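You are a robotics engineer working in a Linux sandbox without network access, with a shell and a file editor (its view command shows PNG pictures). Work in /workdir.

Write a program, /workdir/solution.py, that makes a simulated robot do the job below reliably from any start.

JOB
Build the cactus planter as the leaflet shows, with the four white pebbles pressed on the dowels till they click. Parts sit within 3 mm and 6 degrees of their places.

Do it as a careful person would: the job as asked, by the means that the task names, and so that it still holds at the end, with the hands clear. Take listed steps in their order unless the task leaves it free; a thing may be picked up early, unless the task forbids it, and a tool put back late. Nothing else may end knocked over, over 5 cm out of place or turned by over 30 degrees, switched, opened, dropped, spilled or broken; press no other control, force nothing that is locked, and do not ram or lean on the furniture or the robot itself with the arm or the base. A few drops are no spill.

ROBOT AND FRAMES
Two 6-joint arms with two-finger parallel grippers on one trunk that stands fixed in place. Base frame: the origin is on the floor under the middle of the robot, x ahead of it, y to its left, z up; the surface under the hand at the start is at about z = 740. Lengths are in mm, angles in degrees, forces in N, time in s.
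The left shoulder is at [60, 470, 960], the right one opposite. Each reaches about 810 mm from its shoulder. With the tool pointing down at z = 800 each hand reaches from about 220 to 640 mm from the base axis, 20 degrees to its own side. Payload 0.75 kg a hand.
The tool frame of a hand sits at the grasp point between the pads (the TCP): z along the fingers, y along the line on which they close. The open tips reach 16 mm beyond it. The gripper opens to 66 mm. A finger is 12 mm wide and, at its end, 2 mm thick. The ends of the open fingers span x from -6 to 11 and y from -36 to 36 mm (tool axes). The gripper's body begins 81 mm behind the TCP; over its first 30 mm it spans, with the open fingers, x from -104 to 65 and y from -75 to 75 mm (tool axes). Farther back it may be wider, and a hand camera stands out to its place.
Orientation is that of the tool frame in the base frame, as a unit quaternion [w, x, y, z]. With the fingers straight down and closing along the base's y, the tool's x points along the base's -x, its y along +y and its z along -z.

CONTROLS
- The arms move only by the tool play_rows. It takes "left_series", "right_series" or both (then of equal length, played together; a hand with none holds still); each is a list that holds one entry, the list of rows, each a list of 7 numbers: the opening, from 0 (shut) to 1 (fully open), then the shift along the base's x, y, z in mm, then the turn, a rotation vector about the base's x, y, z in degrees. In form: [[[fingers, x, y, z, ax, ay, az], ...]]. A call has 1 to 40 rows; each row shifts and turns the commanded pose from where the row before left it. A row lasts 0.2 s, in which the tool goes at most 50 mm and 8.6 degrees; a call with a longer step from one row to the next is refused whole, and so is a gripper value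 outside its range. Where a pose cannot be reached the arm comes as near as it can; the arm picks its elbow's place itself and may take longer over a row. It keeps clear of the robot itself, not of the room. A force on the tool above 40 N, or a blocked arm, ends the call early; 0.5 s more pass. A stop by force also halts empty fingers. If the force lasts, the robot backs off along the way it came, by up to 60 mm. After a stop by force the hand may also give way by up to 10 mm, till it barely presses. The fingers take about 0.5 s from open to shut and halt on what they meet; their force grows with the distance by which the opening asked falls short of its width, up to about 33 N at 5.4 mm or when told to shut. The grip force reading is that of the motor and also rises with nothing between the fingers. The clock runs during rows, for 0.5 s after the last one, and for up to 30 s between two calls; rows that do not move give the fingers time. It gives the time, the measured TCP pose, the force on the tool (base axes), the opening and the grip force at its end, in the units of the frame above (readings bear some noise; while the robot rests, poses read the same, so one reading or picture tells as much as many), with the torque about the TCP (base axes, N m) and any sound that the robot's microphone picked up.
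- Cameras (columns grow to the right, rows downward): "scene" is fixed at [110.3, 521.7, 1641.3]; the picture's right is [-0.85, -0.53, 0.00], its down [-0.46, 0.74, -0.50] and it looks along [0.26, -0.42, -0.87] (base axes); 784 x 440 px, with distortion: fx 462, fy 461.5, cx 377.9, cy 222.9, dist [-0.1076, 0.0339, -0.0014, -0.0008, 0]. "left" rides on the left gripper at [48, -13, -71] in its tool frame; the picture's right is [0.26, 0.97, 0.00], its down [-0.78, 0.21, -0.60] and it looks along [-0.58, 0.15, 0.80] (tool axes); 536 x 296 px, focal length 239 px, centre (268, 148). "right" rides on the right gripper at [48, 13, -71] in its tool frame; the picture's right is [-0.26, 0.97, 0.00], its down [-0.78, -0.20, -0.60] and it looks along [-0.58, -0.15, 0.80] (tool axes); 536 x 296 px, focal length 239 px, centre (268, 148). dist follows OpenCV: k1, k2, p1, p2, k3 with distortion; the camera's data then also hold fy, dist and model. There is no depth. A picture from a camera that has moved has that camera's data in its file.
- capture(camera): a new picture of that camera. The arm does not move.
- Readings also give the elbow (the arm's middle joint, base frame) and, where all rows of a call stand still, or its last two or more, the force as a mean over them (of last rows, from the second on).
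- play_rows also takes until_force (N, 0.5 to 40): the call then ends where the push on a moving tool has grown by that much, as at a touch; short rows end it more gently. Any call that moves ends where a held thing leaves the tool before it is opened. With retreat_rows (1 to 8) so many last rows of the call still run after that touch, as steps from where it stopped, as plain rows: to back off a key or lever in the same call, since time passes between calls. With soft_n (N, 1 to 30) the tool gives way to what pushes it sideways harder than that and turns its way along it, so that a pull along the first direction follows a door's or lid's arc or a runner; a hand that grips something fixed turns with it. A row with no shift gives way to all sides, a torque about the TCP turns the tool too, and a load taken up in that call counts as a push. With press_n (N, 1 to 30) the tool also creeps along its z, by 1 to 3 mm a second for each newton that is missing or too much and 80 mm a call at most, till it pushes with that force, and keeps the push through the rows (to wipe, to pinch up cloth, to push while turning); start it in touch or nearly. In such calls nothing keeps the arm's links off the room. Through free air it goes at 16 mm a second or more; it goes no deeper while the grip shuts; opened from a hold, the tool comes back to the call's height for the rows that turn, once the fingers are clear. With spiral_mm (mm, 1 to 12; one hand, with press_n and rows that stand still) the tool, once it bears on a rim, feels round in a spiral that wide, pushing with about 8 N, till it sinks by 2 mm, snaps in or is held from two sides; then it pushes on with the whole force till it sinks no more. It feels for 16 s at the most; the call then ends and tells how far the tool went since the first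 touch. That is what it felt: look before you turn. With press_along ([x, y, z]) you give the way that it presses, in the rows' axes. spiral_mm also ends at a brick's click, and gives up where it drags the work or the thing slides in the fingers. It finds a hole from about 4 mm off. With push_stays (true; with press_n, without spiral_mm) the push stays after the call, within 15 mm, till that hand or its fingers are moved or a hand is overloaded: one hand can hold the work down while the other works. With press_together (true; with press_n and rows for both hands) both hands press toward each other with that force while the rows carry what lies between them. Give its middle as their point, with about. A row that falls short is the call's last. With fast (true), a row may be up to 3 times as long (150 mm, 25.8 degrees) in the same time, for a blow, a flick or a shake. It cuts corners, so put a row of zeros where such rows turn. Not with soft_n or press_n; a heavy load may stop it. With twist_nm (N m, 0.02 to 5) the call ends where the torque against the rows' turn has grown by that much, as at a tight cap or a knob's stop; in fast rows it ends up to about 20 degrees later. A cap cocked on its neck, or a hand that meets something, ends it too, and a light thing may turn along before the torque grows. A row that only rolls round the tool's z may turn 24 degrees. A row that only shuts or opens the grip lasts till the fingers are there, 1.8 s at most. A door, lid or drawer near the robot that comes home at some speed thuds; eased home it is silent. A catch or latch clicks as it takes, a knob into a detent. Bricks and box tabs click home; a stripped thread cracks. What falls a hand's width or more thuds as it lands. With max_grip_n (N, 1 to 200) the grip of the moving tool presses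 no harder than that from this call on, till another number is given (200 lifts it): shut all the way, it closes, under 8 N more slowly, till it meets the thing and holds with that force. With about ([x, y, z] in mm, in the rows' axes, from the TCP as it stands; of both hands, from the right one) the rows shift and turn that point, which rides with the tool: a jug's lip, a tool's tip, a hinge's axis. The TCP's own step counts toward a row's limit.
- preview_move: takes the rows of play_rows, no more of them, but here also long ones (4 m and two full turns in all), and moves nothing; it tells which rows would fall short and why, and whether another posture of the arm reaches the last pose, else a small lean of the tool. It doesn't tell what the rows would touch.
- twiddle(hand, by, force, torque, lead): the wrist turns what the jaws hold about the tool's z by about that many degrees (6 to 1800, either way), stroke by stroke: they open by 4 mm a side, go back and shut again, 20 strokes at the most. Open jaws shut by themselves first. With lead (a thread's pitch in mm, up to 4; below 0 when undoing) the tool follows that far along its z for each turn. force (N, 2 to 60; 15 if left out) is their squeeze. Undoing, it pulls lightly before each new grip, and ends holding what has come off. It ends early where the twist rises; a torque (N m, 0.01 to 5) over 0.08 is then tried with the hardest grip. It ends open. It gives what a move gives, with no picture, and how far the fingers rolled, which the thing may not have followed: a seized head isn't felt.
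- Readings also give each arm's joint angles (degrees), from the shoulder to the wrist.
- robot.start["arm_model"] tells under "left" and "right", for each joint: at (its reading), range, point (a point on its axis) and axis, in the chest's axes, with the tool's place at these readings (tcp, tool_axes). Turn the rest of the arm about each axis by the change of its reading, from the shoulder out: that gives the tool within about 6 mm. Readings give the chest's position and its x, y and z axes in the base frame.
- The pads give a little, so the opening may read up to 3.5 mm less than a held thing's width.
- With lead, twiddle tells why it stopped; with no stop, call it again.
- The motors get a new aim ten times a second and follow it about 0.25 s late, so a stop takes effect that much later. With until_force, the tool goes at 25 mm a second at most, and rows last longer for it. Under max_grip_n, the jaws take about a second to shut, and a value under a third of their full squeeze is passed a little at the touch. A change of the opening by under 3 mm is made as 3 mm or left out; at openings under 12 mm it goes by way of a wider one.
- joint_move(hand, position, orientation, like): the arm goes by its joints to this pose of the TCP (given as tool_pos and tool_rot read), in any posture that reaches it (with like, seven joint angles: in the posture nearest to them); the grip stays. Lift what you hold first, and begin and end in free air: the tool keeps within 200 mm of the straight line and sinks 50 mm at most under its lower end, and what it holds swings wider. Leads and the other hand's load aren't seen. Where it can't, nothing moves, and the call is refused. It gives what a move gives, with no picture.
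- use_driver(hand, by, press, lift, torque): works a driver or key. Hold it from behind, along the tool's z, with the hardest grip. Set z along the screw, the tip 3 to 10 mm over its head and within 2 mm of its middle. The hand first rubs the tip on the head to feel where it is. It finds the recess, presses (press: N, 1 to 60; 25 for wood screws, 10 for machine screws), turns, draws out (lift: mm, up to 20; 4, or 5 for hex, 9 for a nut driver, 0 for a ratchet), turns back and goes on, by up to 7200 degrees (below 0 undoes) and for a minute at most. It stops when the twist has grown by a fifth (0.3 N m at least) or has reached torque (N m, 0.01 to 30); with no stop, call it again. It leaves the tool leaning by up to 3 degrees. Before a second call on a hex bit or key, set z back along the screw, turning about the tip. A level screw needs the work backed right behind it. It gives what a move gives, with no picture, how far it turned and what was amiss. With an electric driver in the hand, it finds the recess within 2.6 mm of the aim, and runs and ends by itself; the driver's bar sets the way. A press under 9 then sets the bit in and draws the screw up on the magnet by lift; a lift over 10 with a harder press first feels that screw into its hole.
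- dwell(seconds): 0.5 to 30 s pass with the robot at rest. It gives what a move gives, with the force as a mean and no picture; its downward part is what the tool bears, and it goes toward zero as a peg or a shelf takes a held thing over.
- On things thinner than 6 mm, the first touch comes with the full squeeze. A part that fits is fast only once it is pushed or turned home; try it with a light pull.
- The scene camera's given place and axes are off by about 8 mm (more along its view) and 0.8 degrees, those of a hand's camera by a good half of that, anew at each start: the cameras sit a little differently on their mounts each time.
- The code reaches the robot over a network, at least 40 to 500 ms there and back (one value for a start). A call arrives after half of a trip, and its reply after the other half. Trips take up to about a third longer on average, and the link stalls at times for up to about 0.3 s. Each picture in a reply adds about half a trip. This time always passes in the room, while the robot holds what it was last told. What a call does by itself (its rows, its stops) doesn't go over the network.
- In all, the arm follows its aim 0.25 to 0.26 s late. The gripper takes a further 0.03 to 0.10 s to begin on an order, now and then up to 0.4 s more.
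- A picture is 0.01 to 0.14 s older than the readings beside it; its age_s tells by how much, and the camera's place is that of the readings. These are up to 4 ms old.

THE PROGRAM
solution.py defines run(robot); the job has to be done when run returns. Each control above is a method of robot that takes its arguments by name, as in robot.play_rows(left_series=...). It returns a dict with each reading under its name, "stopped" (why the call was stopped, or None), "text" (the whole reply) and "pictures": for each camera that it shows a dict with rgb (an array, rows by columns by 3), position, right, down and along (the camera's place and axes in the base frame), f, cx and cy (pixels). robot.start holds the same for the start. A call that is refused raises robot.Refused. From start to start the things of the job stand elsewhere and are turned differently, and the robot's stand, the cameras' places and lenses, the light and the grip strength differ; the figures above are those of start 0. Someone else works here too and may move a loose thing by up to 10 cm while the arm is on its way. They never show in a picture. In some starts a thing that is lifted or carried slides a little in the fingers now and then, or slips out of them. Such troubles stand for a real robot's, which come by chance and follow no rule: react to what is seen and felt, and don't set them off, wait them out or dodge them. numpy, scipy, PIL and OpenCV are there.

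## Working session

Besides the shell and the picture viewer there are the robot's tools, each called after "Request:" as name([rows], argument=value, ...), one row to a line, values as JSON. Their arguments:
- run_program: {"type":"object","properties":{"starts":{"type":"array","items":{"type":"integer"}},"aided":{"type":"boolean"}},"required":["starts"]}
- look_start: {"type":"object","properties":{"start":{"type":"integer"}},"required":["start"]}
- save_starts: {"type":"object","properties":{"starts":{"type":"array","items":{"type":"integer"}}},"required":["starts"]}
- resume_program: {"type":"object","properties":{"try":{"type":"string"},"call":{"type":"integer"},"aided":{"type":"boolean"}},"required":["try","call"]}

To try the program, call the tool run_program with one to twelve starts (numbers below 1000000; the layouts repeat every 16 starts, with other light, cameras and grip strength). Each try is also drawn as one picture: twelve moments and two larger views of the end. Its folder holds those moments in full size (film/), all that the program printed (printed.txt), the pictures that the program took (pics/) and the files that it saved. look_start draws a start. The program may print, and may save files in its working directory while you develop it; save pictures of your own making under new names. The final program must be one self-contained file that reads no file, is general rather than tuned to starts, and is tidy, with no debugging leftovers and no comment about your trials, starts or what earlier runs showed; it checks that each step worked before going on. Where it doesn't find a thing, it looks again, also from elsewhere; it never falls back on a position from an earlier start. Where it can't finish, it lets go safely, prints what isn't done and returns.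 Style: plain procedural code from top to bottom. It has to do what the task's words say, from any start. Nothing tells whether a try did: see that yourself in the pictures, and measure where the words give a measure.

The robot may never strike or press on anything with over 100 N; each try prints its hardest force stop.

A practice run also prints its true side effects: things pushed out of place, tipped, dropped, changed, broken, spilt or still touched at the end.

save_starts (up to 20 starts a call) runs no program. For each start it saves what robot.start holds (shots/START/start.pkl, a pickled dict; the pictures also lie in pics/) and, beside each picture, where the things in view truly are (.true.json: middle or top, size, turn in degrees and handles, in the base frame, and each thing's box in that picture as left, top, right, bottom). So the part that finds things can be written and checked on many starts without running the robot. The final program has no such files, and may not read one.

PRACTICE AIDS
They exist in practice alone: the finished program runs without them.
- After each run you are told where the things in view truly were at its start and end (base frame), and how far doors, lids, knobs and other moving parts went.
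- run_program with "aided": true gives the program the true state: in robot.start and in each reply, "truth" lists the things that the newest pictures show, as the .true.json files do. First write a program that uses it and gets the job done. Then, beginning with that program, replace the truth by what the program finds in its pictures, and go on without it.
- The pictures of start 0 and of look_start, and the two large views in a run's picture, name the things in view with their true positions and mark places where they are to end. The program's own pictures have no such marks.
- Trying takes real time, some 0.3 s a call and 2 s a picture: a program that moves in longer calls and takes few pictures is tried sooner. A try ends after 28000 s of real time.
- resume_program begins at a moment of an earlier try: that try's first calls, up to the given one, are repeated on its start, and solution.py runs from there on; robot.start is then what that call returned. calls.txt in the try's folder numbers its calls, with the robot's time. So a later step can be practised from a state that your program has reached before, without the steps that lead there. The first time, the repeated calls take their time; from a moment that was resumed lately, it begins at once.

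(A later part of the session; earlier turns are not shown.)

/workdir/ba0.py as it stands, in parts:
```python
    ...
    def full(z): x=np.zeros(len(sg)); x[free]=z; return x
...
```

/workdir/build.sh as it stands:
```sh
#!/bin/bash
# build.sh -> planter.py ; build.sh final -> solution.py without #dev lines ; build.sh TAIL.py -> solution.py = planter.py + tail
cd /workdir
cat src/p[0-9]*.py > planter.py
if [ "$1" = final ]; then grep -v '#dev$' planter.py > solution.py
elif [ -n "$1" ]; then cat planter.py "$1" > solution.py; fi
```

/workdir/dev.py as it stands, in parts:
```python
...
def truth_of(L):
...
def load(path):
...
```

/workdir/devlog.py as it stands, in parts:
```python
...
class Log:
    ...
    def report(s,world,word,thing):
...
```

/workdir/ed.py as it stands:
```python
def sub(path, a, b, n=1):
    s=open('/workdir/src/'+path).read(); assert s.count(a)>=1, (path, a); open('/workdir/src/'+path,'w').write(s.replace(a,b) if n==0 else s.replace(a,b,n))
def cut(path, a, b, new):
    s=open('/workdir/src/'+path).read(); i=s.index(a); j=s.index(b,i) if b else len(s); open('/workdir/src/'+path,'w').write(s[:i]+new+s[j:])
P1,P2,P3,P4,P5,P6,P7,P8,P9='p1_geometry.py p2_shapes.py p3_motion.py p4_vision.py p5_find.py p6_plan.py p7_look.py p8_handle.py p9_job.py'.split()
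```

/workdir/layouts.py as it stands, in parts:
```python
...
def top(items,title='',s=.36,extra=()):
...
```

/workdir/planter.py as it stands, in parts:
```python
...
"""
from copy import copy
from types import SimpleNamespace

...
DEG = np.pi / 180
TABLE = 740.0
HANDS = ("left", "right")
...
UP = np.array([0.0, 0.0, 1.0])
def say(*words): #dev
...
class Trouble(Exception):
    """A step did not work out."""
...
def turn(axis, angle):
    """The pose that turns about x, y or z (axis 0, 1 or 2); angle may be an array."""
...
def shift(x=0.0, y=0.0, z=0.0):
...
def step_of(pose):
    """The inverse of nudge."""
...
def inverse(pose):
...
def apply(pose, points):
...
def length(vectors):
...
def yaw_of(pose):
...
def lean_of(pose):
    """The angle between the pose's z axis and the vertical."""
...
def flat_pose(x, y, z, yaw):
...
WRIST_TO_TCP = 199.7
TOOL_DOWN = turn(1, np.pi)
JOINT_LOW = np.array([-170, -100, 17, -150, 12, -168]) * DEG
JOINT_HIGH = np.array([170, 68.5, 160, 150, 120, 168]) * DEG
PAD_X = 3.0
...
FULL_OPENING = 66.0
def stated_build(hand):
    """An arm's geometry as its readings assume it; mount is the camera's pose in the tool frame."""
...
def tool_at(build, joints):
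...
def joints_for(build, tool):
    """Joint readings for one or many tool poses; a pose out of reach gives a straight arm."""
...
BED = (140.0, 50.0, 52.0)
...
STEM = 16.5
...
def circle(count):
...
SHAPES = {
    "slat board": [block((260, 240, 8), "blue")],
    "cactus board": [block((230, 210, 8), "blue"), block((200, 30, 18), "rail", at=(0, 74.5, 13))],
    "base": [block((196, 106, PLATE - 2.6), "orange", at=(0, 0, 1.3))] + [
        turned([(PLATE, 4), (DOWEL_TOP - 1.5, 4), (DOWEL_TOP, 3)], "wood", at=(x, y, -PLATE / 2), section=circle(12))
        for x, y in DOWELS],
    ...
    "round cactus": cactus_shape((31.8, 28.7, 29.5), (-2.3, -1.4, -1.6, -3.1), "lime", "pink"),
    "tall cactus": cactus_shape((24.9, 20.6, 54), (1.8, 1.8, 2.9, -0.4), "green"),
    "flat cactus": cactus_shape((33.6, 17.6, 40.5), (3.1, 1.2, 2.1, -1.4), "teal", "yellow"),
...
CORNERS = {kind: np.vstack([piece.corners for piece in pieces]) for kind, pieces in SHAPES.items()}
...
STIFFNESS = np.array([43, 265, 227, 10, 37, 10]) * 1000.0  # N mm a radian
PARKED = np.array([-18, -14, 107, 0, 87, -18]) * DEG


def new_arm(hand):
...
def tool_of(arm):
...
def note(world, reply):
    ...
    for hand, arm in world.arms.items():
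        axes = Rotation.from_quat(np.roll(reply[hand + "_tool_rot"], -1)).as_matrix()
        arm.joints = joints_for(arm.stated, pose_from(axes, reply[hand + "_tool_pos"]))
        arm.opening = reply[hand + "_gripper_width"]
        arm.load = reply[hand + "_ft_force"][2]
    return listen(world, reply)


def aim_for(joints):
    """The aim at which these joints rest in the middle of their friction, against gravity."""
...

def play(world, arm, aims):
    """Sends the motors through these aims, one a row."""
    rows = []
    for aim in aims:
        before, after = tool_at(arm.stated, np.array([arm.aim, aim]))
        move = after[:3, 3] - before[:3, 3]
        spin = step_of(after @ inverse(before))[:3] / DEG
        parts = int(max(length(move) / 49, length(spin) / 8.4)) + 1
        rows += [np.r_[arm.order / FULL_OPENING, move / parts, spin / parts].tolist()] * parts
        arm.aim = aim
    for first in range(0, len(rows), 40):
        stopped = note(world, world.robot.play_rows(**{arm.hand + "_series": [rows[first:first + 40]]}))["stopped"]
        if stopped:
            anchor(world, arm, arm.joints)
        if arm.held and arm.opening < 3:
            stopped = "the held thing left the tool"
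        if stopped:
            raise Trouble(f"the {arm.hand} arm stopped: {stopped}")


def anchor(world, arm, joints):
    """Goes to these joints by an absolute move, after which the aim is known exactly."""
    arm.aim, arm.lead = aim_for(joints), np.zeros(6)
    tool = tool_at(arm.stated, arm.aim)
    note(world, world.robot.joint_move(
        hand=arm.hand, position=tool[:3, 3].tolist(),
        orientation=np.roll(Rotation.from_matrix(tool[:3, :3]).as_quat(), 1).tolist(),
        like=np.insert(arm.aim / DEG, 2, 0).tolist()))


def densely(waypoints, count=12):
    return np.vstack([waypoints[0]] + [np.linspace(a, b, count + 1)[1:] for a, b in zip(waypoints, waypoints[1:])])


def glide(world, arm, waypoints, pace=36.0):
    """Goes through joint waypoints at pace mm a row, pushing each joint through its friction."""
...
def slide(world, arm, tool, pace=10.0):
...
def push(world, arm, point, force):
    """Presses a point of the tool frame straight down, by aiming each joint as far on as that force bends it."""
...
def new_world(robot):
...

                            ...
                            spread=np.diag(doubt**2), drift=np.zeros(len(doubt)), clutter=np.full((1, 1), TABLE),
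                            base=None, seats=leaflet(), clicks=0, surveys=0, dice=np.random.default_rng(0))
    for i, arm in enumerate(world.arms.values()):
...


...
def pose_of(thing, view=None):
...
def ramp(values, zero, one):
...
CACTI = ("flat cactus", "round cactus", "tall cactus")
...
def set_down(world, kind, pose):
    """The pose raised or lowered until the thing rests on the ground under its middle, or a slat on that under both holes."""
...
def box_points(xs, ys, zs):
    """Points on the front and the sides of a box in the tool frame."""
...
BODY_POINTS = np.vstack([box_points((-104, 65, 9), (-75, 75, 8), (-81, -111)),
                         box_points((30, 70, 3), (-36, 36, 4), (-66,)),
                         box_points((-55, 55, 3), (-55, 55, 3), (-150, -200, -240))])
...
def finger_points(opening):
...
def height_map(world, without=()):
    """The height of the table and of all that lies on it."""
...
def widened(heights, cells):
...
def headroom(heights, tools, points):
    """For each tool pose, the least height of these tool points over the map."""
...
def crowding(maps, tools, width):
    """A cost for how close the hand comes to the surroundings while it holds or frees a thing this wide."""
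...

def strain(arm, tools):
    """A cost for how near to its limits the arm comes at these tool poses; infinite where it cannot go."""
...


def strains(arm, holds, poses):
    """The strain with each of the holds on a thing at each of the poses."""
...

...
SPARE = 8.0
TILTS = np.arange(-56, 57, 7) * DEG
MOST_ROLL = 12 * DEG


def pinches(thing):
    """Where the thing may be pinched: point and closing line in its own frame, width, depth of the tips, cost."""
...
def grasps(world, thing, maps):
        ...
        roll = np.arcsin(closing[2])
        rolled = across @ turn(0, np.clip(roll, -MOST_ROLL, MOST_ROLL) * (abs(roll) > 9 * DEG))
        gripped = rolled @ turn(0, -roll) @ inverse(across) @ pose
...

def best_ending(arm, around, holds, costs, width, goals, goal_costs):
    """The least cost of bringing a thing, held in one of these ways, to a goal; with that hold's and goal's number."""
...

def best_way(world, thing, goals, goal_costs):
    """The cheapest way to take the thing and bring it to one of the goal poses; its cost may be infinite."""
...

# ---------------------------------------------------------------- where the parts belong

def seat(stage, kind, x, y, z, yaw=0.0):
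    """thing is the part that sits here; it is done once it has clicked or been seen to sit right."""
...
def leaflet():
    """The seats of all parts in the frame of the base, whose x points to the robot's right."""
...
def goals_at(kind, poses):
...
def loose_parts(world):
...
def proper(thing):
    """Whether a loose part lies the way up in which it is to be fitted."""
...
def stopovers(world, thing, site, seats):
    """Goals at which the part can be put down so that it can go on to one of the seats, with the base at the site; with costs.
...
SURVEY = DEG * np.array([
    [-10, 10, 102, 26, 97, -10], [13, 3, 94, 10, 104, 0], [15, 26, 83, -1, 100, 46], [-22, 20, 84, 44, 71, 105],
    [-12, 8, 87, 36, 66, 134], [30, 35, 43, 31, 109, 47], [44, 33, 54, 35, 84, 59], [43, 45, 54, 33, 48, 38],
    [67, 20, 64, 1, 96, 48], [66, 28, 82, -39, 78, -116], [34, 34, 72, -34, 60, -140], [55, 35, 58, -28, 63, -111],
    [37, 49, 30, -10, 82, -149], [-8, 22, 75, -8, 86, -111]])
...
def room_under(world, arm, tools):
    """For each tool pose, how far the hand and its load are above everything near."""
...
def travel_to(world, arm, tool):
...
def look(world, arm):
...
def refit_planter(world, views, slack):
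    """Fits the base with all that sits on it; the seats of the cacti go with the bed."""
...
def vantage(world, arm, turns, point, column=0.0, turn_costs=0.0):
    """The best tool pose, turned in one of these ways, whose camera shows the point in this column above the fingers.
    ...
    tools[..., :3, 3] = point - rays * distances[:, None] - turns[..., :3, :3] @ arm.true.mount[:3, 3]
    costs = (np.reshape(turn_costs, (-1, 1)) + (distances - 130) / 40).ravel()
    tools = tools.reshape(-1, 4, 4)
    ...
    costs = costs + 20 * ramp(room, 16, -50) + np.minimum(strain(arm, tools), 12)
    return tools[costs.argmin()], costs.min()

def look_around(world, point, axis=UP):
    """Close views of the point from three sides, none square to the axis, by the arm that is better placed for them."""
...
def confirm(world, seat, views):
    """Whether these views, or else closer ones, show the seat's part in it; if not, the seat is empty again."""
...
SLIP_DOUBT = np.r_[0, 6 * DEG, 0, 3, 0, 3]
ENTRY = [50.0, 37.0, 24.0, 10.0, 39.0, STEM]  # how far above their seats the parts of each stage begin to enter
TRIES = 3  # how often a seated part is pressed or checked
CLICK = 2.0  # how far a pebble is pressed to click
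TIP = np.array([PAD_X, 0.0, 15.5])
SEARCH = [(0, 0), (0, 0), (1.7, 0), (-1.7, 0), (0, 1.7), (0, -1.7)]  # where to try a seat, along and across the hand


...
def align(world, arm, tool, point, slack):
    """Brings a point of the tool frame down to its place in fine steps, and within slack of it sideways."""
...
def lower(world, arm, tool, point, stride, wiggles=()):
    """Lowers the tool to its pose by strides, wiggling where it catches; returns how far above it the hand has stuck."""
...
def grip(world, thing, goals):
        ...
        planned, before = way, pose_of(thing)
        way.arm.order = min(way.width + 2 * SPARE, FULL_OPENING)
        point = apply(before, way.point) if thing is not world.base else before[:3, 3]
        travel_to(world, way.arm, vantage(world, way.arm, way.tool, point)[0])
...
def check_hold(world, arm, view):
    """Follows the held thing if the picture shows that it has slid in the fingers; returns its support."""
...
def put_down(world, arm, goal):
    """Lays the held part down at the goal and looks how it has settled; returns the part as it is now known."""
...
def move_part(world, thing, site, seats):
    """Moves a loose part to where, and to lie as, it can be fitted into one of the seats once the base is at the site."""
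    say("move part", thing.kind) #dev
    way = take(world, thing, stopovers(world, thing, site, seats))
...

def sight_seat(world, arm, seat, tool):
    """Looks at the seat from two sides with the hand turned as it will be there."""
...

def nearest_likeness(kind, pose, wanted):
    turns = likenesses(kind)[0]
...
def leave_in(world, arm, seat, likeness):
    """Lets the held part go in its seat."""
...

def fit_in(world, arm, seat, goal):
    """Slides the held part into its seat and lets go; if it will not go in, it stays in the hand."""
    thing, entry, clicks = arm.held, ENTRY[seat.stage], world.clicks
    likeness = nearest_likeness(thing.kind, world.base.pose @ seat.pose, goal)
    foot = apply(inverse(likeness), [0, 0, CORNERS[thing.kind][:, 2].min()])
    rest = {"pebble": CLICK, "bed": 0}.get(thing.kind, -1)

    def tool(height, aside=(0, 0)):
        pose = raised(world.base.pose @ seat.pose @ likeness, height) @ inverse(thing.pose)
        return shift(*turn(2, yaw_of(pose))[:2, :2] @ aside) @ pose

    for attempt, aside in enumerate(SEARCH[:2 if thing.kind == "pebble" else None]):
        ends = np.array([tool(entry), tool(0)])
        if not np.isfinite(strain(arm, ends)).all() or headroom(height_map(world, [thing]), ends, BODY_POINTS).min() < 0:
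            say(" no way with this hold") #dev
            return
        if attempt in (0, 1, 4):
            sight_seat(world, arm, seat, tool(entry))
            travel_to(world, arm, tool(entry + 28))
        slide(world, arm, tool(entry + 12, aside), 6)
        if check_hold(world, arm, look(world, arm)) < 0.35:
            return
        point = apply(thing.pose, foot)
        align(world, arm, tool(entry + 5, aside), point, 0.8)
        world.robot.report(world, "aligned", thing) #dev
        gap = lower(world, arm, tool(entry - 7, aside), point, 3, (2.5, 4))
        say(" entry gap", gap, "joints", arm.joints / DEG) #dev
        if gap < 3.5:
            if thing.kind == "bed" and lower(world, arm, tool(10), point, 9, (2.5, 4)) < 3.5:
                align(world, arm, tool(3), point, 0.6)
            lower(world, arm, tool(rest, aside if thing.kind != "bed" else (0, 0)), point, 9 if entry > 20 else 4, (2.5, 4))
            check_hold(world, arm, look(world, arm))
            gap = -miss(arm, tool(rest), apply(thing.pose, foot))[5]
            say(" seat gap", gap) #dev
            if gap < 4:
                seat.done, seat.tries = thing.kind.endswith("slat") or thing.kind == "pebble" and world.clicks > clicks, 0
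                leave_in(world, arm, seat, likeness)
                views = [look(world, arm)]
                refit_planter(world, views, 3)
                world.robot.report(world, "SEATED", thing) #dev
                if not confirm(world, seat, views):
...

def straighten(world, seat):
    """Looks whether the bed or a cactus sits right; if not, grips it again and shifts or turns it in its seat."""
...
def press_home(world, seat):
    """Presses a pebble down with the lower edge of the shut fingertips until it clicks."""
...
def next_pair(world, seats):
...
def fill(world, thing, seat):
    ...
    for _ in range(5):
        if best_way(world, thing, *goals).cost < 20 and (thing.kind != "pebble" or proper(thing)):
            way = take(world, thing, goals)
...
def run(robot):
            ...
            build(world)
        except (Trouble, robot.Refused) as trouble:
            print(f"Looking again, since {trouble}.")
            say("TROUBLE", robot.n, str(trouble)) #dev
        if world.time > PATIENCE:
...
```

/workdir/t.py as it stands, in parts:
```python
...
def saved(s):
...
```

```bash
cd /workdir; cp -r src src_026; cat > e1.py <<'E'
from ed import *
# --- motion
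cut(P3,'def play(','def densely(','''def play(world, arm, aims):
    """Sends the motors through these aims, one a row."""
    rows = []
    for aim in np.clip(aims, JOINT_LOW - OVERRUN, JOINT_HIGH + OVERRUN):
        before, after = tool_at(arm.stated, np.array([arm.aim, aim]))
        move = after[:3, 3] - before[:3, 3]
        spin = step_of(after @ inverse(before))[:3] / DEG
        parts = int(max(length(move) / 49, length(spin) / 8.4)) + 1
        rows += [np.r_[arm.order / FULL_OPENING, move / parts, spin / parts].tolist()] * parts
        arm.aim = aim
    for first in range(0, len(rows), 40):
        reply = note(world, world.robot.play_rows(**{arm.hand + "_series": [rows[first:first + 40]]}))
        stopped = reply["stopped"] or "out of reach" in reply["text"] and "it could not go that far"
        if stopped:
            anchor(world, arm, arm.joints)
        if arm.held and arm.opening < 3:
            stopped = "the held thing left the tool"
        if stopped:
            raise Trouble(f"the {arm.hand} arm stopped: {stopped}")


def anchor(world, arm, joints):
    """Goes to these joints, or else nearer to the parked ones, by an absolute move, after which the aim is known exactly."""
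    for share in (0, 0.03, 0.1, 0.3):
        arm.aim, arm.lead = aim_for(np.clip(joints + share * (PARKED - joints), JOINT_LOW, JOINT_HIGH)), np.zeros(6)
        tool = tool_at(arm.stated, arm.aim)
        with suppress(world.robot.Refused):
            return note(world, world.robot.joint_move(
                hand=arm.hand, position=tool[:3, 3].tolist(),
                orientation=np.roll(Rotation.from_matrix(tool[:3, :3]).as_quat(), 1).tolist(),
                like=np.insert(arm.aim / DEG, 2, 0).tolist()))
    raise Trouble(f"the {arm.hand} arm does not move")


''')
sub(P3,'PARKED = np.array([-18, -14, 107, 0, 87, -18]) * DEG\n','PARKED = np.array([-18, -14, 107, 0, 87, -18]) * DEG\nOVERRUN = 1.4 * DEG  # how far the aim may pass the limits within which poses are planned\n')
sub(P1,'from copy import copy\n','from contextlib import suppress\nfrom copy import copy\nfrom itertools import product\n')
# --- keep clear of the trunk
cut(P6,'def strain(','def strains(','''def trunk_gap(tools):
    """How far the wrist is from where the arm would meet the robot's trunk."""
    return tools[..., 0, 3] - WRIST_TO_TCP * tools[..., 0, 2] - 206


def strain(arm, tools):
    """A cost for how near to its limits the arm comes at these tool poses; infinite where it cannot go."""
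    joints = joints_for(arm.true, tools)
    margins = np.minimum(joints - JOINT_LOW, JOINT_HIGH - joints)
    crammed = length(tools[..., :2, 3] - 100 * tools[..., :2, 2] - arm.true.shoulder[:2, 3])
    lowest = tools[..., 2, 3] + (tools[..., 2, :3] @ box_points((-104, 65, 2), (-75, 75, 2), (-81,)).T).min(-1)
    cost = ramp(margins, np.array([30, 7, 48, 110, 25, 30]) * DEG, 0) ** 2 @ [1.5, 1.5, 4, 1.5, 1.5, 1.5]
    cost += 3 * ramp(crammed, 240, 160) + 2 * ramp(trunk_gap(tools), 30, 0)
    return np.where((margins.min(-1) > 0) & (crammed > 160) & (lowest > TABLE) & (trunk_gap(tools) > 0), cost, np.inf)


''')
cut(P7,'    costs = (np.reshape(turn_costs','    return tools[costs.argmin()]','''    costs = (np.reshape(turn_costs, (-1, 1)) + np.tile((distances - 130) / 40, (len(turns), 1))).ravel()
    tools = tools.reshape(-1, 4, 4)
    ahead = np.maximum(10 - trunk_gap(tools), 0)
    tools[:, 0, 3] += ahead
    room = room_under(world, arm, tools)
    tools[:, 2, 3] += np.maximum(16 - room, 0)
    costs += ahead / 8 + 20 * ramp(room, 16, -50) + np.minimum(strain(arm, tools), 12)
''')
# --- grasps
cut(P6,'def pinches(','def best_ending(','''def pinches(thing, awkward):
    """Where the thing may be pinched: point and closing line in its own frame, width, depth of the tips, cost."""
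    kind, up = thing.kind, pose_of(thing)[2, :3]
    if kind.endswith("slat"):
        spots = (0, -22, 22, -44, 44) if kind == "long slat" else (0, -15, 15)
        spots = np.array([0, -0.7, 0.7]) * CORNERS[kind][:, 0].max() if awkward else spots
        return [((x, 0, 0), (0, 1, 0), 22, 3.5 + 8 * max(abs(up[1]) - 0.1, 0), abs(x) / 18) for x in spots]
    if kind == "bed":
        return [((x, 0, BED[2] / 2 - 4), (0, 1, 0), BED[1], 6.5, abs(x) / 10) for x in (0, -15, 15)]
    if kind == "base":
        return [((x, y, 30), way, 8, 15, 0) for x, y in thing.handles for way in circle(24)[:12]]
    if abs(up[2]) < 0.93:
        ways = [np.cross(up, UP) / length(up[:2])] + [UP] * (kind == "pebble")
    else:
        ways = circle(4)[1:2] if kind == "flat cactus" else circle(24)[:12]
    spans = [np.sort(SHAPES[kind][0].corners @ way)[[0, -1]] for way in ways]
    depth, slant = (10, 0.7) if kind in CACTI else (7.5, 0)
    return [(way * span.mean(), way, np.ptp(span), depth, slant * abs(way[0]) ** 1.5) for way, span in zip(ways, spans)]


def grasps(world, thing, maps, awkward=False):
    """Poses of the tool that pinches the thing; holds are the same in the frame of the thing once it is gripped.

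    Awkward grasps reach farther: they close level and askew, and leave it to the fingers to turn the thing."""
    pose = pose_of(thing)
    ground = widened(maps[0], 1)
    parts = []
    for (point, way, width, depth, cost), skew in product(pinches(thing, awkward), SKEWS if awkward else [0]):
        centre, closing = apply(pose, point), pose[:3, :3] @ way
        across = shift(*centre) @ turn(2, np.arctan2(closing[1], closing[0]) - np.pi / 2)
        roll = np.arcsin(closing[2])
        rolled = across @ turn(2, skew) @ turn(0, np.clip(roll, -MOST_ROLL, MOST_ROLL) * (abs(roll) > 9 * DEG and not awkward))
        gripped = rolled @ turn(0, -roll) @ inverse(across) @ pose
        tools = np.concatenate([rolled @ turn(2, flip) @ turn(1, TILTS) for flip in (0, np.pi)])
        tools = tools @ TOOL_DOWN @ shift(-PAD_X, 0, -2)
        span = (width + 22 * abs(np.sin(skew))) / np.cos(skew)
        fingers = finger_points(min(span + 2 * SPARE, FULL_OPENING))
        tips = (fingers @ tools[:, 2, :3].T).min(0) + tools[:, 2, 3]
        rise = np.maximum(np.maximum(centre[2] - depth - tips, 2.5 - headroom(ground, tools, fingers)), 0)
        tools[:, 2, 3] += rise
        shallow = ramp(centre[2] - tips - rise, min(depth, 7), 0.3 * depth)
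        tilts = np.tile(TILTS, 2) + 25 * DEG * (thing.kind in CACTI)
        costs = cost + 3 * shallow + (tilts / (30 * DEG)) ** 2 + RELAY_ONLY * awkward + (skew / (22 * DEG)) ** 2
        parts.append((tools, inverse(gripped) @ tools, np.tile(point, (len(tools), 1)), np.full(len(tools), width),
                      np.full(len(tools), span), np.where(shallow < 1, costs, np.inf)))
    tools, holds, points, widths, spans, costs = map(np.concatenate, zip(*parts))
    costs += np.random.default_rng(world.surveys).uniform(0, min(0.5 * world.setbacks, 3), len(costs))  # not the same way again
    return SimpleNamespace(tools=tools, holds=holds, points=points, widths=widths, spans=spans,
                           costs=costs + crowding(maps, tools, spans.max()))


''')
cut(P6,'def best_way(','# ---------------------------------------------------------------- where the parts belong','''def best_way(world, thing, goals, goal_costs, awkward=False):
    """The cheapest way to take the thing and bring it to one of the goal poses; its cost may be infinite."""
    maps = height_map(world, [thing]), height_map(world)
    options = grasps(world, thing, maps, awkward)
    way, reached = SimpleNamespace(thing=thing, cost=np.inf), False
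    for arm in world.arms.values():
        detour = length(joints_for(arm.true, options.tools) - arm.joints)
        costs = options.costs + strain(arm, options.tools) + 0.1 * detour
        usable = np.flatnonzero(np.isfinite(costs))
        if len(usable):
            reached = True
            cost, i, j = best_ending(arm, maps[0], options.holds[usable], costs[usable], options.widths.max(), goals, goal_costs)
            if cost < way.cost:
                i = usable[i]
                way = SimpleNamespace(thing=thing, cost=cost, arm=arm, tool=options.tools[i], hold=options.holds[i],
                                      point=options.points[i], width=options.widths[i], span=options.spans[i], goal=goals[j])
    if reached or awkward or not thing.kind.endswith(("slat", "flat cactus")):
        return way
    return best_way(world, thing, goals, goal_costs, awkward=True)


''')
sub(P6,'MOST_ROLL = 12 * DEG\n','SKEWS = np.array([0, -18, 18, -34, 34]) * DEG\nMOST_ROLL = 12 * DEG\nRELAY_ONLY = 20.0  # a way that costs this much is not good enough to fit a part\n')
sub(P8,'min(way.width + 2 * SPARE, FULL_OPENING)\n        point','min(way.span + 2 * SPARE, FULL_OPENING)\n        point')
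sub(P9,'.cost < 20 and','.cost < RELAY_ONLY and')
sub(P4,'surveys=0,','surveys=0, setbacks=0,')
sub(P9,'''        except (Trouble, robot.Refused) as trouble:
            print(f"Looking again, since {trouble}.")
''','''        except (Trouble, robot.Refused, np.linalg.LinAlgError) as trouble:
            print(f"Looking again, since {trouble}.")
            world.setbacks += 1
''')
E
python e1.py; ./build.sh; cat > t21.py <<'E'
from dev import *
import planter; planter.say=lambda *a:0
def state(run,n):
    w=pickle.load(open(f'runs/{run}/state_{n}.pkl','rb')); w.setbacks=getattr(w,'setbacks',0); return w
if __name__=='__main__':
  B=stated_build('right')
  print([int(min(trunk_gap(tool_at(B,q+d*np.eye(6)[0]*DEG)) for d in(-6,6))) for q in SURVEY], trunk_gap(tool_at(B,PARKED)))
  for run,n in (('026_start79',192),('026_start74',293),('026_start75',325)):
    w=state(run,n)
    t0=time.process_time()
    t,s=next_pair(w,[s for s in w.seats if s.stage==1 and not s.thing]); t1=time.process_time()
    for k in range(3):
        d=best_way(w,t,*goals_at(t.kind,[w.base.pose@s.pose])); print(run,t.pose[:3,3].round(),'direct %.1f'%d.cost)
        if d.cost<20: break
        way=best_way(w,t,*stopovers(w,t,w.base.pose,[s])); print('  relay %.1f'%way.cost,way.arm.hand,way.point,'span %.0f'%way.span,'tilt %.0f'%(np.arcsin(-way.tool[2,0])/DEG),'q',(joints_for(way.arm.true,way.tool)/DEG).round(),way.goal[:3,3].round(),'cpu %.1f %.1f'%(t1-t0,time.process_time()-t1))
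        t.pose=way.goal
E
python t21.py
```

```text
[227, 206, 291, 251, 234, 270, 183, 215, -12, 0, 241, 106, 263, 305] 124.85462100412241
026_start79 [603. 246. 750.] direct infTraceback (most recent call last):
  File "/workdir/t21.py", line 15, in <module>
    way=best_way(w,t,*stopovers(w,t,w.base.pose,[s])); print('  relay %.1f'%way.cost,way.arm.hand,way.point,'span %.0f'%way.span,'tilt %.0f'%(np.arcsin(-way.tool[2,0])/DEG),'q',(joints_for(way.arm.true,way.tool)/DEG).round(),way.goal[:3,3].round(),'cpu %.1f %.1f'%(t1-t0,time.process_time()-t1))
                                                                                     ^^^^^^^
AttributeError: 'types.SimpleNamespace' object has no attribute 'arm'
```

```bash
cd /workdir; cat > t22.py <<'E'
from t21 import *
w=state('026_start79',192)
t=[t for t in loose_parts(w) if t.kind=='short slat' and t.pose[0,3]>590][0]
maps=height_map(w,[t]),height_map(w); o=grasps(w,t,maps,True); a=w.arms['left']
s=strain(a,o.tools); print(len(s),np.isfinite(o.costs).sum(),np.isfinite(s).sum(),np.isfinite(s+o.costs).sum())
cr=crowding(maps,o.tools,o.spans.max())
print(np.isfinite(cr).reshape(15,-1).sum(1), np.isfinite(s).reshape(15,-1).sum(1), np.isfinite(o.costs).reshape(15,-1).sum(1), o.spans.max())
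print([np.isfinite(crowding(maps,o.tools[34*k:34*k+34],o.spans[34*k])).sum() for k in range(15)])
E
python t22.py
```

```text
510 0 247 0
[28 28 25 28 21 26 28 20 29 17 26 25 22 23 26] [18 16 16 18 16 15  6 15 13 16 20 21 18 21 18] [0 0 0 0 0 0 0 0 0 0 0 0 0 0 0] 41.375982237619304
[np.int64(28), np.int64(28), np.int64(25), np.int64(28), np.int64(21), np.int64(27), np.int64(28), np.int64(21), np.int64(29), np.int64(17), np.int64(26), np.int64(25), np.int64(22), np.int64(23), np.int64(26)]
```

```bash
cd /workdir; python - <<'E'
from ed import *
sub(P6,'(abs(roll) > 9 * DEG and not awkward)','(abs(roll) > 9 * DEG)')
sub(P6,'they close level and askew,','they close askew,')
E
./build.sh; python t22.py; python t21.py
```

```text
510 336 72 59
[26 26 18 25 20 25 26 14 25 17 24 24 18 25 23] [ 0  0 10  0 13  0  0  8  0 11  0  0 10  7 13] [26 26 18 25 20 25 26 14 25 17 24 24 18 25 23] 41.375982237619304
[np.int64(26), np.int64(26), np.int64(18), np.int64(25), np.int64(20), np.int64(25), np.int64(26), np.int64(14), np.int64(25), np.int64(17), np.int64(24), np.int64(24), np.int64(18), np.int64(25), np.int64(23)]
[227, 206, 291, 251, 234, 270, 183, 215, -12, 0, 241, 106, 263, 305] 124.85462100412241
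026_start79 [603. 246. 750.] direct 22.5
  relay 24.3 left [0. 0. 0.] span 30 tilt 27 q [ 13.  61.  51.  33.  69. -73.] [401.   5. 776.] cpu 0.7 0.8
026_start79 [401.   5. 776.] direct 1.6
026_start74 [635. 112. 746.] direct inf
  relay 29.2 left [0. 0. 0.] span 41 tilt 35 q [ 25.  67.  43.  33.  43. -54.] [400.  24. 777.] cpu 0.7 0.8
026_start74 [400.  24. 777.] direct 0.5
026_start75 [652.  82. 746.] direct 26.0
  relay 25.7 left [35.  0.  0.] span 30 tilt 35 q [ 29.  64.  49.  18.  35. -32.] [493. 165. 755.] cpu 0.7 0.8
026_start75 [493. 165. 755.] direct 0.6
```

```bash
cd /workdir; cat > t23.py <<'E'
from t17 import *
for run in ('026_start73','026_start76','026_start77','026_start78','026_start80','026_start81','026_start82','026_start85'):
    txt=open(f'runs/{run}/dev.txt').read(); ev={int(m[2]):m[1][:2]+m[3][0] for m in re.finditer(r'> (SEATED|CHECKED|FAILED) (\d+) (bed|\w+ cactus)',txt)}
    out=[]; B=D=None
    for n,(name,kw,r,t) in enumerate(stream(run)):
        for t in r.get('truth',[]):
            if t['name']=='planter base': B=t
            if t['name']=='gravel bed': D=t
        if n in ev and B and D:
            P=flat_pose(*B['centre'],B['yaw']*DEG); o=apply(inverse(P),D['centre']); out.append('%s(%.1f,%.1f)'%(ev[n],o[0],o[1]))
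    print(run[9:],' '.join(out))
print(B)
E
python t23.py
```

```text
73 FAb(6.5,-2.8) FAb(6.5,-2.8) FAb(6.5,-2.8) SEb(2.8,-1.5) FAt(2.8,-1.5) FAt(2.8,-1.5) FAt(2.7,-2.4) FAt(2.7,-2.4) FAt(2.7,-2.4) SEt(2.7,-2.4) SEr(2.7,-2.4) FAf(2.7,-2.4) SEf(2.5,-3.4) CHf(2.5,-3.4) CHt(2.5,-3.4)
76 SEb(-2.8,0.4) SEt(-2.8,0.4) SEf(-2.2,-0.4) SEr(-2.2,-0.4) CHf(-2.2,-0.4) CHt(-2.2,-0.4) CHr(-2.2,-0.4) CHr(-2.8,0.4) CHb(-2.8,0.4) CHb(-1.2,1.6)
77 SEb(1.7,1.0) SEf(2.6,1.5) SEr(2.6,1.5) SEt(2.1,2.4) CHf(2.1,2.4) CHt(2.1,2.4) CHr(2.1,2.4) CHb(2.1,2.4) CHb(1.0,-1.7)
78 SEb(1.2,-1.6) FAt(1.8,-2.4) FAt(1.8,-2.4) SEt(1.0,-3.0) SEf(1.0,-3.0) SEr(1.8,-2.4) CHf(1.8,-2.4) CHt(1.8,-2.4) CHt(1.0,-3.0) CHr(1.0,-3.0) CHb(1.0,-3.0) CHb(-1.4,0.2)
80 SEb(1.2,-2.9) SEt(1.9,1.1) SEf(0.9,2.0) SEr(-3.1,1.8) CHf(-3.1,1.8) CHt(-3.1,1.8) CHt(-3.0,0.8) CHr(-3.0,0.8) CHb(-3.0,0.8)
81 SEb(1.2,-1.6) SEf(0.6,-0.8) SEr(0.6,-0.8) SEt(1.4,-0.2) CHf(1.4,-0.2) CHt(1.4,-0.2) CHt(2.2,0.4) CHr(2.2,0.4) CHb(2.2,0.4)
82 SEb(1.5,1.4) SEf(2.2,2.0) SEr(2.2,2.0) SEt(1.5,1.4) CHf(1.5,1.4) CHt(1.5,1.4) CHr(1.5,1.4) CHb(1.5,1.4)
85 SEb(0.7,0.7) SEr(2.1,-0.7) SEf(0.7,-0.7) SEt(-0.0,-2.8)
{'name': 'planter base', 'centre': [418.0, -9.0, 774.0], 'size': [196.0, 106.0, 67.0], 'yaw': -45.0, 'tilt': 0, 'foot_top_z': [740.0, 807.0]}
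```

```bash
cd /workdir; cat > e2.py <<'E'
from ed import *
sub(P8,'''ENTRY = [50.0, 37.0, 24.0, 10.0, 39.0, STEM]  # how far above their seats the parts of each stage begin to enter
TRIES = 3  # how often a seated part is pressed or checked
CLICK = 2.0  # how far a pebble is pressed to click
''','''TRIES = 3  # how often a seated part is pressed or checked
CLICK = 2.0  # how far a pebble is pressed to click
ENTRY = [50, 37, 24, 10, 39, STEM]  # how far above their seats the parts of each stage begin to enter
DEPTHS = [(43, -1), (30, -1), (17, -1), (CLICK,), (32, 19, 0), (9.5, -1)]  # and where they are checked on their way in
''')
cut(P8,'def sight_seat(','def nearest_likeness(','''def both_ends(kind, z):
    reach = max(CORNERS[kind][:, 0].max() - 15, 0)
    return np.array([[-reach, 0, z], [reach, 0, z]])


def sight_seat(world, arm, seat, tool):
    """Looks at the seat from two sides with the hand turned as it will be there."""
    ends = apply(world.base.pose @ seat.pose, both_ends(seat.kind, ENTRY[seat.stage] - 20))
    pairs = [[vantage(world, arm, tool, end, column, columns[0] == columns[1]) for end, column in zip(ends, columns)]
             for columns in ((-0.5, 0.5), (0.5, -0.5), (0.5, 0.5), (-0.5, -0.5))]
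    views = []
    for pose, _ in min(pairs, key=lambda pair: pair[0][1] + pair[1][1]):
        travel_to(world, arm, pose)
        views.append(look(world, arm))
    check_hold(world, arm, views[-1])
    if refit_planter(world, views, 5) < 0.4:
        raise Trouble("the planter is not where it was")


''')
cut(P8,'def fit_in(','def straighten(','''def fit_in(world, arm, seat, goal):
    """Slides the held part into its seat and lets go; if it will not go in, it stays in the hand."""
    thing, entry, clicks = arm.held, ENTRY[seat.stage], world.clicks
    likeness = nearest_likeness(thing.kind, world.base.pose @ seat.pose, goal)
    feet = both_ends(thing.kind, CORNERS[thing.kind][:, 2].min())
    search, lengthwise = list(SEARCH), 0.0

    def tool(height):
        pose = world.base.pose @ seat.pose @ shift(lengthwise, 0, height) @ likeness @ inverse(thing.pose)
        return shift(*turn(2, yaw_of(pose))[:2, :2] @ search[0]) @ pose

    def foot():
        return apply(thing.pose @ inverse(likeness), feet.mean(0))

    def heights():
        """How far each end of the part is above its seat."""
        return apply(inverse(world.base.pose @ seat.pose) @ pose_of(thing) @ inverse(likeness), feet)[:, 2] - feet[:, 2]

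    def sinks_to(height):
        lower(world, arm, tool(height), foot(), 9 if height < 1 and entry > 20 else 3, (2.5, 4))
        check_hold(world, arm, look(world, arm))
        say(" depth", height, heights() - height, "joints", (arm.joints / DEG).round()) #dev
        return heights().max() < height + 3.9

    for _ in range(2 if thing.kind == "pebble" else len(SEARCH)):
        ends = np.array([tool(entry), tool(0)])
        if not np.isfinite(strain(arm, ends)).all() or headroom(height_map(world, [thing]), ends, BODY_POINTS).min() < 0:
            say(" no way with this hold") #dev
            return
        sight_seat(world, arm, seat, tool(entry))
        travel_to(world, arm, tool(entry + 28))
        slide(world, arm, tool(entry + 12), 6)
        if check_hold(world, arm, look(world, arm)) < 0.35:
            return
        align(world, arm, tool(entry + 5), foot(), 0.8)
        world.robot.report(world, "aligned", thing) #dev
        if all(sinks_to(height) for height in DEPTHS[seat.stage]):
            seat.done, seat.tries = thing.kind.endswith("slat") or thing.kind == "pebble" and world.clicks > clicks, 0
            leave_in(world, arm, seat, likeness)
            views = [look(world, arm)]
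            refit_planter(world, views, 3)
            world.robot.report(world, "SEATED", thing) #dev
            if not confirm(world, seat, views):
                raise Trouble(f"a {thing.kind} did not stay in its seat")
            return
        world.robot.report(world, "FAILED", thing) #dev
        first, second = heights()
        if abs(first - second) > 4:  # one end has caught; askew, the part would wedge and lift the planter
            slide(world, arm, tool(max(first, second)), 3)
        if abs(first - second) > 4 and thing.kind == "bed":
            lengthwise += 1.8 * np.sign(first - second)
        else:
            search.append(search.pop(0))
        rise(world, arm, tool(entry + 25)[2, 3] - tool_of(arm)[2, 3])
        check_hold(world, arm, look(world, arm))


''')
E
python e2.py; ./build.sh; python -c "import planter"; cat replay.py | head -40
```

```text
"""python replay.py RUN: re-runs a logged try offline with its own solution.py and stores the state at every refit in RUN/fits.pkl"""
import os,sys,pickle,copy,importlib.util,tempfile
os.environ['OPENBLAS_NUM_THREADS']='1'
import devlog
class Fake:
    class Refused(Exception): pass
    def __init__(s,L): s.L=L; s.start=L[0][2]; s.n=0; s.i=0
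    def __getattr__(s,name):
        def call(**kw):
            s.n+=1; s.i+=1
            if s.i>=len(s.L) or s.n>s.hi: raise EOFError
            assert s.L[s.i][0]==name,(s.i,name,s.L[s.i][0]); return s.L[s.i][2]
        return call
def replay(run,lo=0,hi=1e9):
    path='/workdir/runs/'+run; L=devlog.load(path+'/log.pkl'); fake=Fake(L); fake.hi=hi
    spec=importlib.util.spec_from_file_location('old',path+'/solution.py'); m=importlib.util.module_from_spec(spec); spec.loader.exec_module(m)
    out=[]; real=m.refit
    def refit(world,views,*a,**k):
        robot,world.robot=world.robot,None
        out.append((robot.n,pickle.dumps((world,views,a,k)))) if lo<=robot.n<=hi else 0; world.robot=robot
        return real(world,views,*a,**k)
    m.refit=refit; devlog.Log.keep=lambda *a:0; devlog.Log.put=lambda s,n,k,r:setattr(s,'last',r); os.chdir(tempfile.mkdtemp()); print(os.getcwd())
    os.system(f'cp {path}/opts.json .')
    try: m.run(fake)
    except Exception as e: print('ended by',repr(e))
    pickle.dump(dict(out),open(path+'/fits.pkl','wb')); print([n for n,_ in out])
if __name__=='__main__': replay(sys.argv[1],*map(int,sys.argv[2:]))
```

```bash
cd /workdir; cat t.py | head -20; cat > stub.py <<'E'
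"""planner-only run: ideal arm, perfect sight"""
from dev import *
import planter as P, sys, t, traceback
class Fake:
    class Refused(Exception): pass
    def __init__(s,w): s.w=w; s.n=0; s.t=0; s.aim={}; s.open={h:66. for h in HANDS}; s.gap=1e9; s.last={'left_ft_force':0,'right_ft_force':0}; s.ev=[]; s.click=False
    def keep(s,w): pass
    def report(s,w,word,th): s.ev.append(word[0]) if word in('FAILED',) else 0
    def reply(s):
        s.n+=1; r={'time':s.t,'stopped':None,'text':''}
        if s.click: r['heard']='click'; s.click=False
        for h,a in s.w.arms.items():
            q=joints_for(a.stated,s.aim[h]); q=q-a.lead; q=q-(aim_for(q)-q); T=tool_at(a.stated,q)
            r.update({h+'_tool_pos':T[:3,3],h+'_tool_rot':np.roll(Rotation.from_matrix(T[:3,:3]).as_quat(),1),h+'_gripper_width':s.open[h],h+'_ft_force':[0,0,0]})
        return r
    def play_rows(s,**k):
        (h,rows),=k.items(); h=h[:-7]
        for row in rows[0]:
            a=s.aim[h].copy(); a[:3,:3]=Rotation.from_rotvec(np.array(row[4:])*DEG).as_matrix()@a[:3,:3]; a[:3,3]+=row[1:4]; s.aim[h]=a; s.t+=.2
            s.gap=min(s.gap,trunk_gap(a)+206); s.open[h]=row[0]*66 if row[0]>0 else s.width
        s.t+=1.2; return s.reply()
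def run_one(n,verbose=False):
    w=t.saved(n); w=w[0] if isinstance(w,tuple) else w
    w.seats=leaflet(); w.setbacks=0; w.surveys=1; w.clicks=0; w.time=0; w.dice=np.random.default_rng(0); w.robot=F=Fake(w); log=[]
    for h,a in w.arms.items(): a.joints=PARKED.copy(); a.aim=aim_for(PARKED); a.lead=np.zeros(6); a.held=None; a.order=a.opening=66.; F.aim[h]=tool_at(a.stated,a.aim)
    def say(*a):
        if a[0] in('take','move part','TROUBLE',' no way with this hold','dragged'): log.append({'take':lambda:'%s%s%.0f'%(a[1][:2],a[2][0].upper(),a[4]),'move part':lambda:'>','TROUBLE':lambda:'!'+a[2],' no way with this hold':lambda:'NOWAY','dragged':lambda:''}[a[0]]())
    P.say=say; P.look=lambda w,a:(setattr(F,'t',F.t+1),None)[1]; P.refit=lambda *a:1.; P.check_hold=lambda *a:1.; P.find_base=lambda *a:0; P.wake=lambda w:0; P.new_world=lambda r:w
    P.survey=lambda w:setattr(w,'surveys',w.surveys+1)
    def confirm(w,s,v):
        if not v: P.look_around(w,pose_of(s.thing)[:3,3])
        return True
    P.confirm=confirm
    def study_(w,th):
        P.look_around(w,th.pose[:3,3],th.pose[:3,2] if th.kind=='pebble' else UP); l=lean_of(th.pose)/DEG; p=th.pose
        if th.kind=='pebble':
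            z=p[:3,2]; R=np.eye(4) if l<45 else turn(0,np.pi) if l>135 else turn(2,np.arctan2(z[1],z[0]))@turn(1,np.pi/2)
            th.pose=set_down(w,th.kind,shift(*p[:3,3])@R)
        elif th.kind.endswith('slat') and abs(p[2,2])<.95 and getattr(th,'put',0): th.pose=set_down(w,th.kind,flat_pose(*p[:3,3],yaw_of(p)))
        return th
    P.study=study_
    def bw(*a,**k):
        way=best_way(*a,**k); F.width=getattr(way,'width',0); return way
    P.best_way=bw
    def pd(w,a,g): a.held.put=1; return put_down(w,a,g)
    P.put_down=pd
    def push_(*a): F.click=True; push(*a)
    P.push=push_
    def ph(*a): F.width=0; press_home(*a)
    P.press_home=ph
    def st(w,s):
        if not s.tries and s.kind in('bed','tall cactus'): s.thing.pose=s.thing.pose@shift(2.5)
        straighten(w,s)
    P.straighten=st
    t0=time.process_time(); out=[]; P.print=lambda s:out.append(s) if not s.startswith('Look') else 0
    try: P.run(F)
    except Exception: out.append(traceback.format_exc()[-600:])
    print(n%16,' '.join(log)[:400],''.join(F.ev),'| wrist %.0f t %.0f cpu %.0f'%(F.gap,F.t,time.process_time()-t0),out[:2],flush=True)
if __name__=='__main__':
    for n in sys.argv[1:]: run_one(32+int(n))
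E
time python stub.py 0
```

```text
from dev import *
import layouts
def saved(s):
    world=new_world(SimpleNamespace(start=devlog.load(glob.glob(f'runs/00[78]_start{s}')[0]+'/log.pkl')[0][2]))
    arms,world.things,world.spread,world.clutter=pickle.load(open(f'v/w{s}.pkl','rb')); world.base=world.things[2]; world.seats=leaflet()
    for h,a in world.arms.items(): a.joints=PARKED.copy(); a.true=arms[h].true; a.table_colour=arms[h].table_colour
    return world
if __name__=='__main__':
  ims=[]
  for s in range(32,48):
    world=saved(s); t0=time.time(); things=[(t.kind,t.pose) for t in world.things]; extra=[]; out=[]
    for k in range(3):
        sites,costs=ranked_sites(world)
        site=next((site for site in sites[costs < costs[-1] - 1][:30] if can_drag(world, site)), None)
        if site is None: break
        clear=[t for t in loose_parts(world) if in_the_way(world,t,site[None])[0]]
        out.append('stay %.1f -> reach %.1f %s'%(costs[-1],site_costs(world,site[None])[0],[t.kind for t in clear])); extra.append(('base',site)); world.base.pose=site
    print(s%16,'%.1f s'%(time.time()-t0),'end %.1f'%costs[-1],out)
    ims.append(layouts.top(things,str(s%16),extra=extra))
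  save(ims,4)
0 baL2  loL1 loL0 shR3 shL2 loL1 loL0 > !the pebble is out of reach > !the pebble is out of reach > !the pebble is out of reach > !the pebble is out of reach > !the pebble is out of reach > !the pebble is out of reach > !the pebble is out of reach > !the pebble is out of reach > !the pebble is out of reach > !the pebble is out of reach > !the pebble is out of reach > !the pebble is out of reach > !t  | wrist 268 t 854 cpu 71 ['Not done: a pebble is not in its place.', 'Not done: a pebble is not in its place.']
real	1m11.351s
user	1m8.912s
sys	0m2.367s
```

```bash
cd /workdir; cat > t24.py <<'E'
from dev import *
import t as T
for s in range(32,48):
    w=T.saved(s); L=devlog.load(glob.glob(f'runs/00[78]_start{s}')[0]+'/log.pkl'); tr=[t for t in truth_of(L) if t['name']=='pebble finial']
    out=[]
    for th in w.things:
        if th.kind=='pebble':
            t=min(tr,key=lambda t:length(np.array(t['centre'])-th.pose[:3,3])); out.append('(%.0f,%.0f) %.0f/%.0f'%(*th.pose[:2,3],lean_of(th.pose)/DEG,t['tilt']))
            if t['tilt']<30: th.pose=set_down(w,'pebble',shift(*th.pose[:3,3]))
            elif t['tilt']>150: th.pose=set_down(w,'pebble',shift(*th.pose[:3,3])@turn(0,np.pi))
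    print(s%16,out,len(w.things))
    pickle.dump((w.arms,w.things,w.spread,w.clutter),open(f'v/w{s}.pkl','wb'))
E
python t24.py
```

```text
0 ['(469,-445) 0/0', '(345,97) 0/0', '(544,-372) 87/0', '(321,-319) 0/0'] 17
1 ['(613,-274) 0/0', '(303,-375) 82/0', '(381,-389) 0/0', '(388,-443) 0/0'] 17
2 ['(582,-165) 86/0', '(409,-158) 0/0', '(310,-34) 0/0', '(353,-178) 0/0'] 17
3 ['(377,129) 88/0', '(323,-7) 0/0', '(350,195) 88/0', '(502,28) 0/0'] 17
4 ['(341,-333) 86/0', '(533,7) 0/0', '(672,-265) 0/0', '(377,172) 0/0'] 17
5 ['(367,-483) 81/0', '(627,-427) 0/0', '(430,-46) 0/0', '(441,-459) 0/0'] 17
6 ['(428,-65) 0/0', '(310,-85) 0/0', '(321,-161) 98/0', '(346,-234) 71/9'] 17
7 ['(587,-255) 0/0', '(397,-440) 0/0', '(330,24) 0/0', '(318,-272) 0/0'] 17
8 ['(365,-24) 0/0', '(445,-468) 0/0', '(621,-179) 0/0', '(376,-510) 0/0'] 17
9 ['(362,-433) 0/0', '(317,-343) 84/0', '(687,-342) 0/0', '(318,-213) 0/0'] 17
10 ['(533,-145) 94/90', '(433,-8) 0/0', '(341,-70) 0/0', '(626,-68) 0/0'] 17
11 ['(624,-519) 0/0', '(350,-30) 0/0', '(604,-296) 0/0', '(294,-403) 180/180'] 17
12 ['(401,-76) 84/0', '(403,-183) 93/0', '(529,-266) 80/0', '(343,-277) 0/0'] 17
13 ['(275,-436) 0/0', '(365,82) 0/0', '(268,-211) 96/0', '(612,-71) 90/0'] 17
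14 ['(270,-142) 0/0', '(424,-522) 0/0', '(327,-387) 0/0', '(333,-253) 0/0'] 17
15 ['(559,-142) 92/0', '(528,-462) 0/0', '(386,-92) 0/0', '(316,-292) 81/0'] 17
```

```bash
cd /workdir; sed -i 's/\[:400\]/[:260]/' stub.py; (python stub.py 0 1 2 3 4 5 6 7 > v/s0.txt & python stub.py 8 9 10 11 12 13 14 15 > v/s1.txt; wait); cat v/s0.txt v/s1.txt
```

```text
0 baL2  loL1 loL0 shR3 shL2 loL1 loL0 peR2 peR0 peL0 peR0 beR1 taL9 flR1 roR2 taR0 beL1  | wrist 219 t 1415 cpu 36 ['The planter is built.']
1 > loL5 > taR3 baR1  loL2 loL1 shR6 shL0 loL2 loL2 peR1 peR0 peR0 peR0 beR0 > flR26 flR0 roR0 taR0 taR0 beR0  | wrist 221 t 1545 cpu 40 ['The planter is built.']
2 > loL2 baL0  loL1 loL1 shR7 shL2 loL2 loL2 peR1 peL0 peR0 peR0 beR0 > flL7 flL0 roR1 taR0 taR0 beL1  | wrist 237 t 1511 cpu 37 ['The planter is built.']
3 > peL0 baL0  loL1 loL0 shL1 shL1 loL1 loL1 peL2 peL0 peL0 peL0 beR2 > flR28 flR0 roR3 taR0 taL0 beL0  | wrist 225 t 1446 cpu 39 ['The planter is built.']
4 baL0  loL1 loL0 shL1 shL1 loL1 loL0 peR4 peR3 peR2 peL0 beR1 roR1 taR1 flR0 taR0 beL0  | wrist 230 t 1356 cpu 34 ['The planter is built.']
5 > loL2 > shL4 > peR1 baL1  loL1 loL1 > shL1 shR0 shL1 loL2 loL1 peR1 peR1 peR0 peR0 beR1 > roR37 > roR37 roR9 flR1 taR0 taL0 roL0 beL0  | wrist 217 t 1805 cpu 50 ['The planter is built.']
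6 > loL1 > peR0 baR1  loL1 loL0 shL2 shL2 loL1 loL0 peR1 peR1 peL2 peR0 beR1 roR1 taR0 flR0 taR0 beL0  | wrist 229 t 1513 cpu 42 ['The planter is built.']
7 > flR4 > peR1 baL0  loL2 loL1 shL2 shL1 loL7 loL1 peR2 peR1 peR0 peR0 beR0 roR1 flR0 taR0 taR0 beR0  | wrist 210 t 1507 cpu 40 ['The planter is built.']
8 > shL1 > peR0 baL1  loL1 loL0 > shL1 shR0 shL1 loL1 loL1 peR1 peR1 peR0 peR0 beR0 taR1 flR1 roR1 taL0 beL1  | wrist 246 t 1550 cpu 41 ['The planter is built.']
9 > shR2 baL1  loL1 loL0 shL0 shR0 loL1 loL0 peR1 peR1 peR1 peR0 beR0 taR1 roR1 flR0 taR0 beR0  | wrist 253 t 1450 cpu 36 ['The planter is built.']
10 > shL1 > peR1 baL0  loL1 loL0 > shL28 shR0 shL0 loL1 loL1 > !the pebble is out of reach > !the pebble is out of reach > !the pebble is out of reach > !the pebble is out of reach > !the pebble is out of reach > !the pebble is out of reach > !the pebble is out o  | wrist 266 t 1091 cpu 75 ['Not done: a pebble is not in its place.', 'Not done: a pebble is not in its place.']
11 > shR1 > taL4 > peR1 baR2  loL2 loL2 > shL26 shL0 shR0 loL2 loL2 > peR8 > !the pebble is out of reach > !the pebble is out of reach > !the pebble is out of reach > !the pebble is out of reach > !the pebble is out of reach > !the pebble is out of reach > !the p  | wrist 273 t 1202 cpu 84 ['Not done: a pebble is not in its place.', 'Not done: a pebble is not in its place.']
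12 > peR0 > peR0 baR0  loL3 loL2 shL3 shR2 loR5 loL2 peR0 peR0 peR0 peR0 peR0 beR0 taR1 flR0 roR0 taR0 beR0  | wrist 245 t 1460 cpu 43 ['The planter is built.']
13 > peL0 baR0  loL2 loL1 shL1 shL1 loL3 loL1 peR5 peR3 peR0 peL0 beR0 flR2 taR1 roR5 taR0 beL0  | wrist 216 t 1434 cpu 39 ['The planter is built.']
14 > shL3 shL3 baR0  loL1 loL1 > shL1 shR0 shL1 loL2 loL1 peR1 peR1 peR0 peR0 beR0 taR2 flR1 roR0 taR0 beR1  | wrist 221 t 1490 cpu 35 ['The planter is built.']
15 > loR2 baR0  loR0 loL0 > shL24 shL1 shL0 loL2 loL0 peR2 peR1 peR0 peR0 beR0 roR2 flR1 taR0 taR0 beR1  | wrist 215 t 1493 cpu 35 ['The planter is built.']
```

```bash
cd /workdir; cat > t25.py <<'E'
from stub import *
import layouts
real=P.move_part
def mp(w,th,site,seats):
    if th.kind=='pebble' and not proper(th) and site is w.base.pose:
        maps=height_map(w,[th]),height_map(w); o=grasps(w,th,maps); cr=crowding(maps,o.tools,o.spans.max())
        print(th.pose[:3,3].round(),'axis',th.pose[:3,2],'n',len(cr),'crowd ok',np.isfinite(cr).reshape(-1,34).sum(1),'cost ok',np.isfinite(o.costs).reshape(-1,34).sum(1),[(h,np.isfinite(strain(a,o.tools)).reshape(-1,34).sum(1),np.isfinite(o.costs+strain(a,o.tools)).sum()) for h,a in w.arms.items()])
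        G=stopovers(w,th,site,seats); way=best_way(w,th,*G); print(len(G[0]),way.cost)
        if not np.isfinite(way.cost):
            w.robot=None; pickle.dump((w,th,seats),open(f'v/peb{sys.argv[1]}.pkl','wb')); cv2.imwrite(f'v/a{sys.argv[1]}.png',layouts.top([(t.kind,pose_of(t)) for t in w.things],'',s=.8)); os._exit(0)
    return real(w,th,site,seats)
P.move_part=mp
run_one(32+int(sys.argv[1]))
E
python -u t25.py 10 & python -u t25.py 11; wait; python -c "
import cv2,numpy as np
cv2.imwrite('v/a.png',np.vstack([cv2.imread('v/a10.png'),cv2.imread('v/a11.png')]))"
```

```text
[ 533. -145.  752.] axis [-0.11  0.99  0.  ] n 68 crowd ok [ 9 20] cost ok [ 9 19] [('left', array([0, 0]), np.int64(0)), ('right', array([21, 18]), np.int64(17))]
2629 inf
[ 294. -403.  750.] axis [ 0. -0. -1.] n 408 crowd ok [18 26 27 26 25 23 23 22 27 28 28 19] cost ok [18 22 18 16 13 23 23 17 10 15 17 17] [('left', array([0, 0, 0, 0, 0, 0, 0, 0, 0, 0, 0, 0]), np.int64(0)), ('right', array([28, 29, 29, 19, 11,  7,  9, 16, 23, 26, 32, 31]), np.int64(139))]
1949 7.93882411475852
[ 445. -438.  760.] axis [-0.83  0.56  0.  ] n 68 crowd ok [31 18] cost ok [18 16] [('left', array([0, 0]), np.int64(0)), ('right', array([32, 32]), np.int64(34))]
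3031 inf
```

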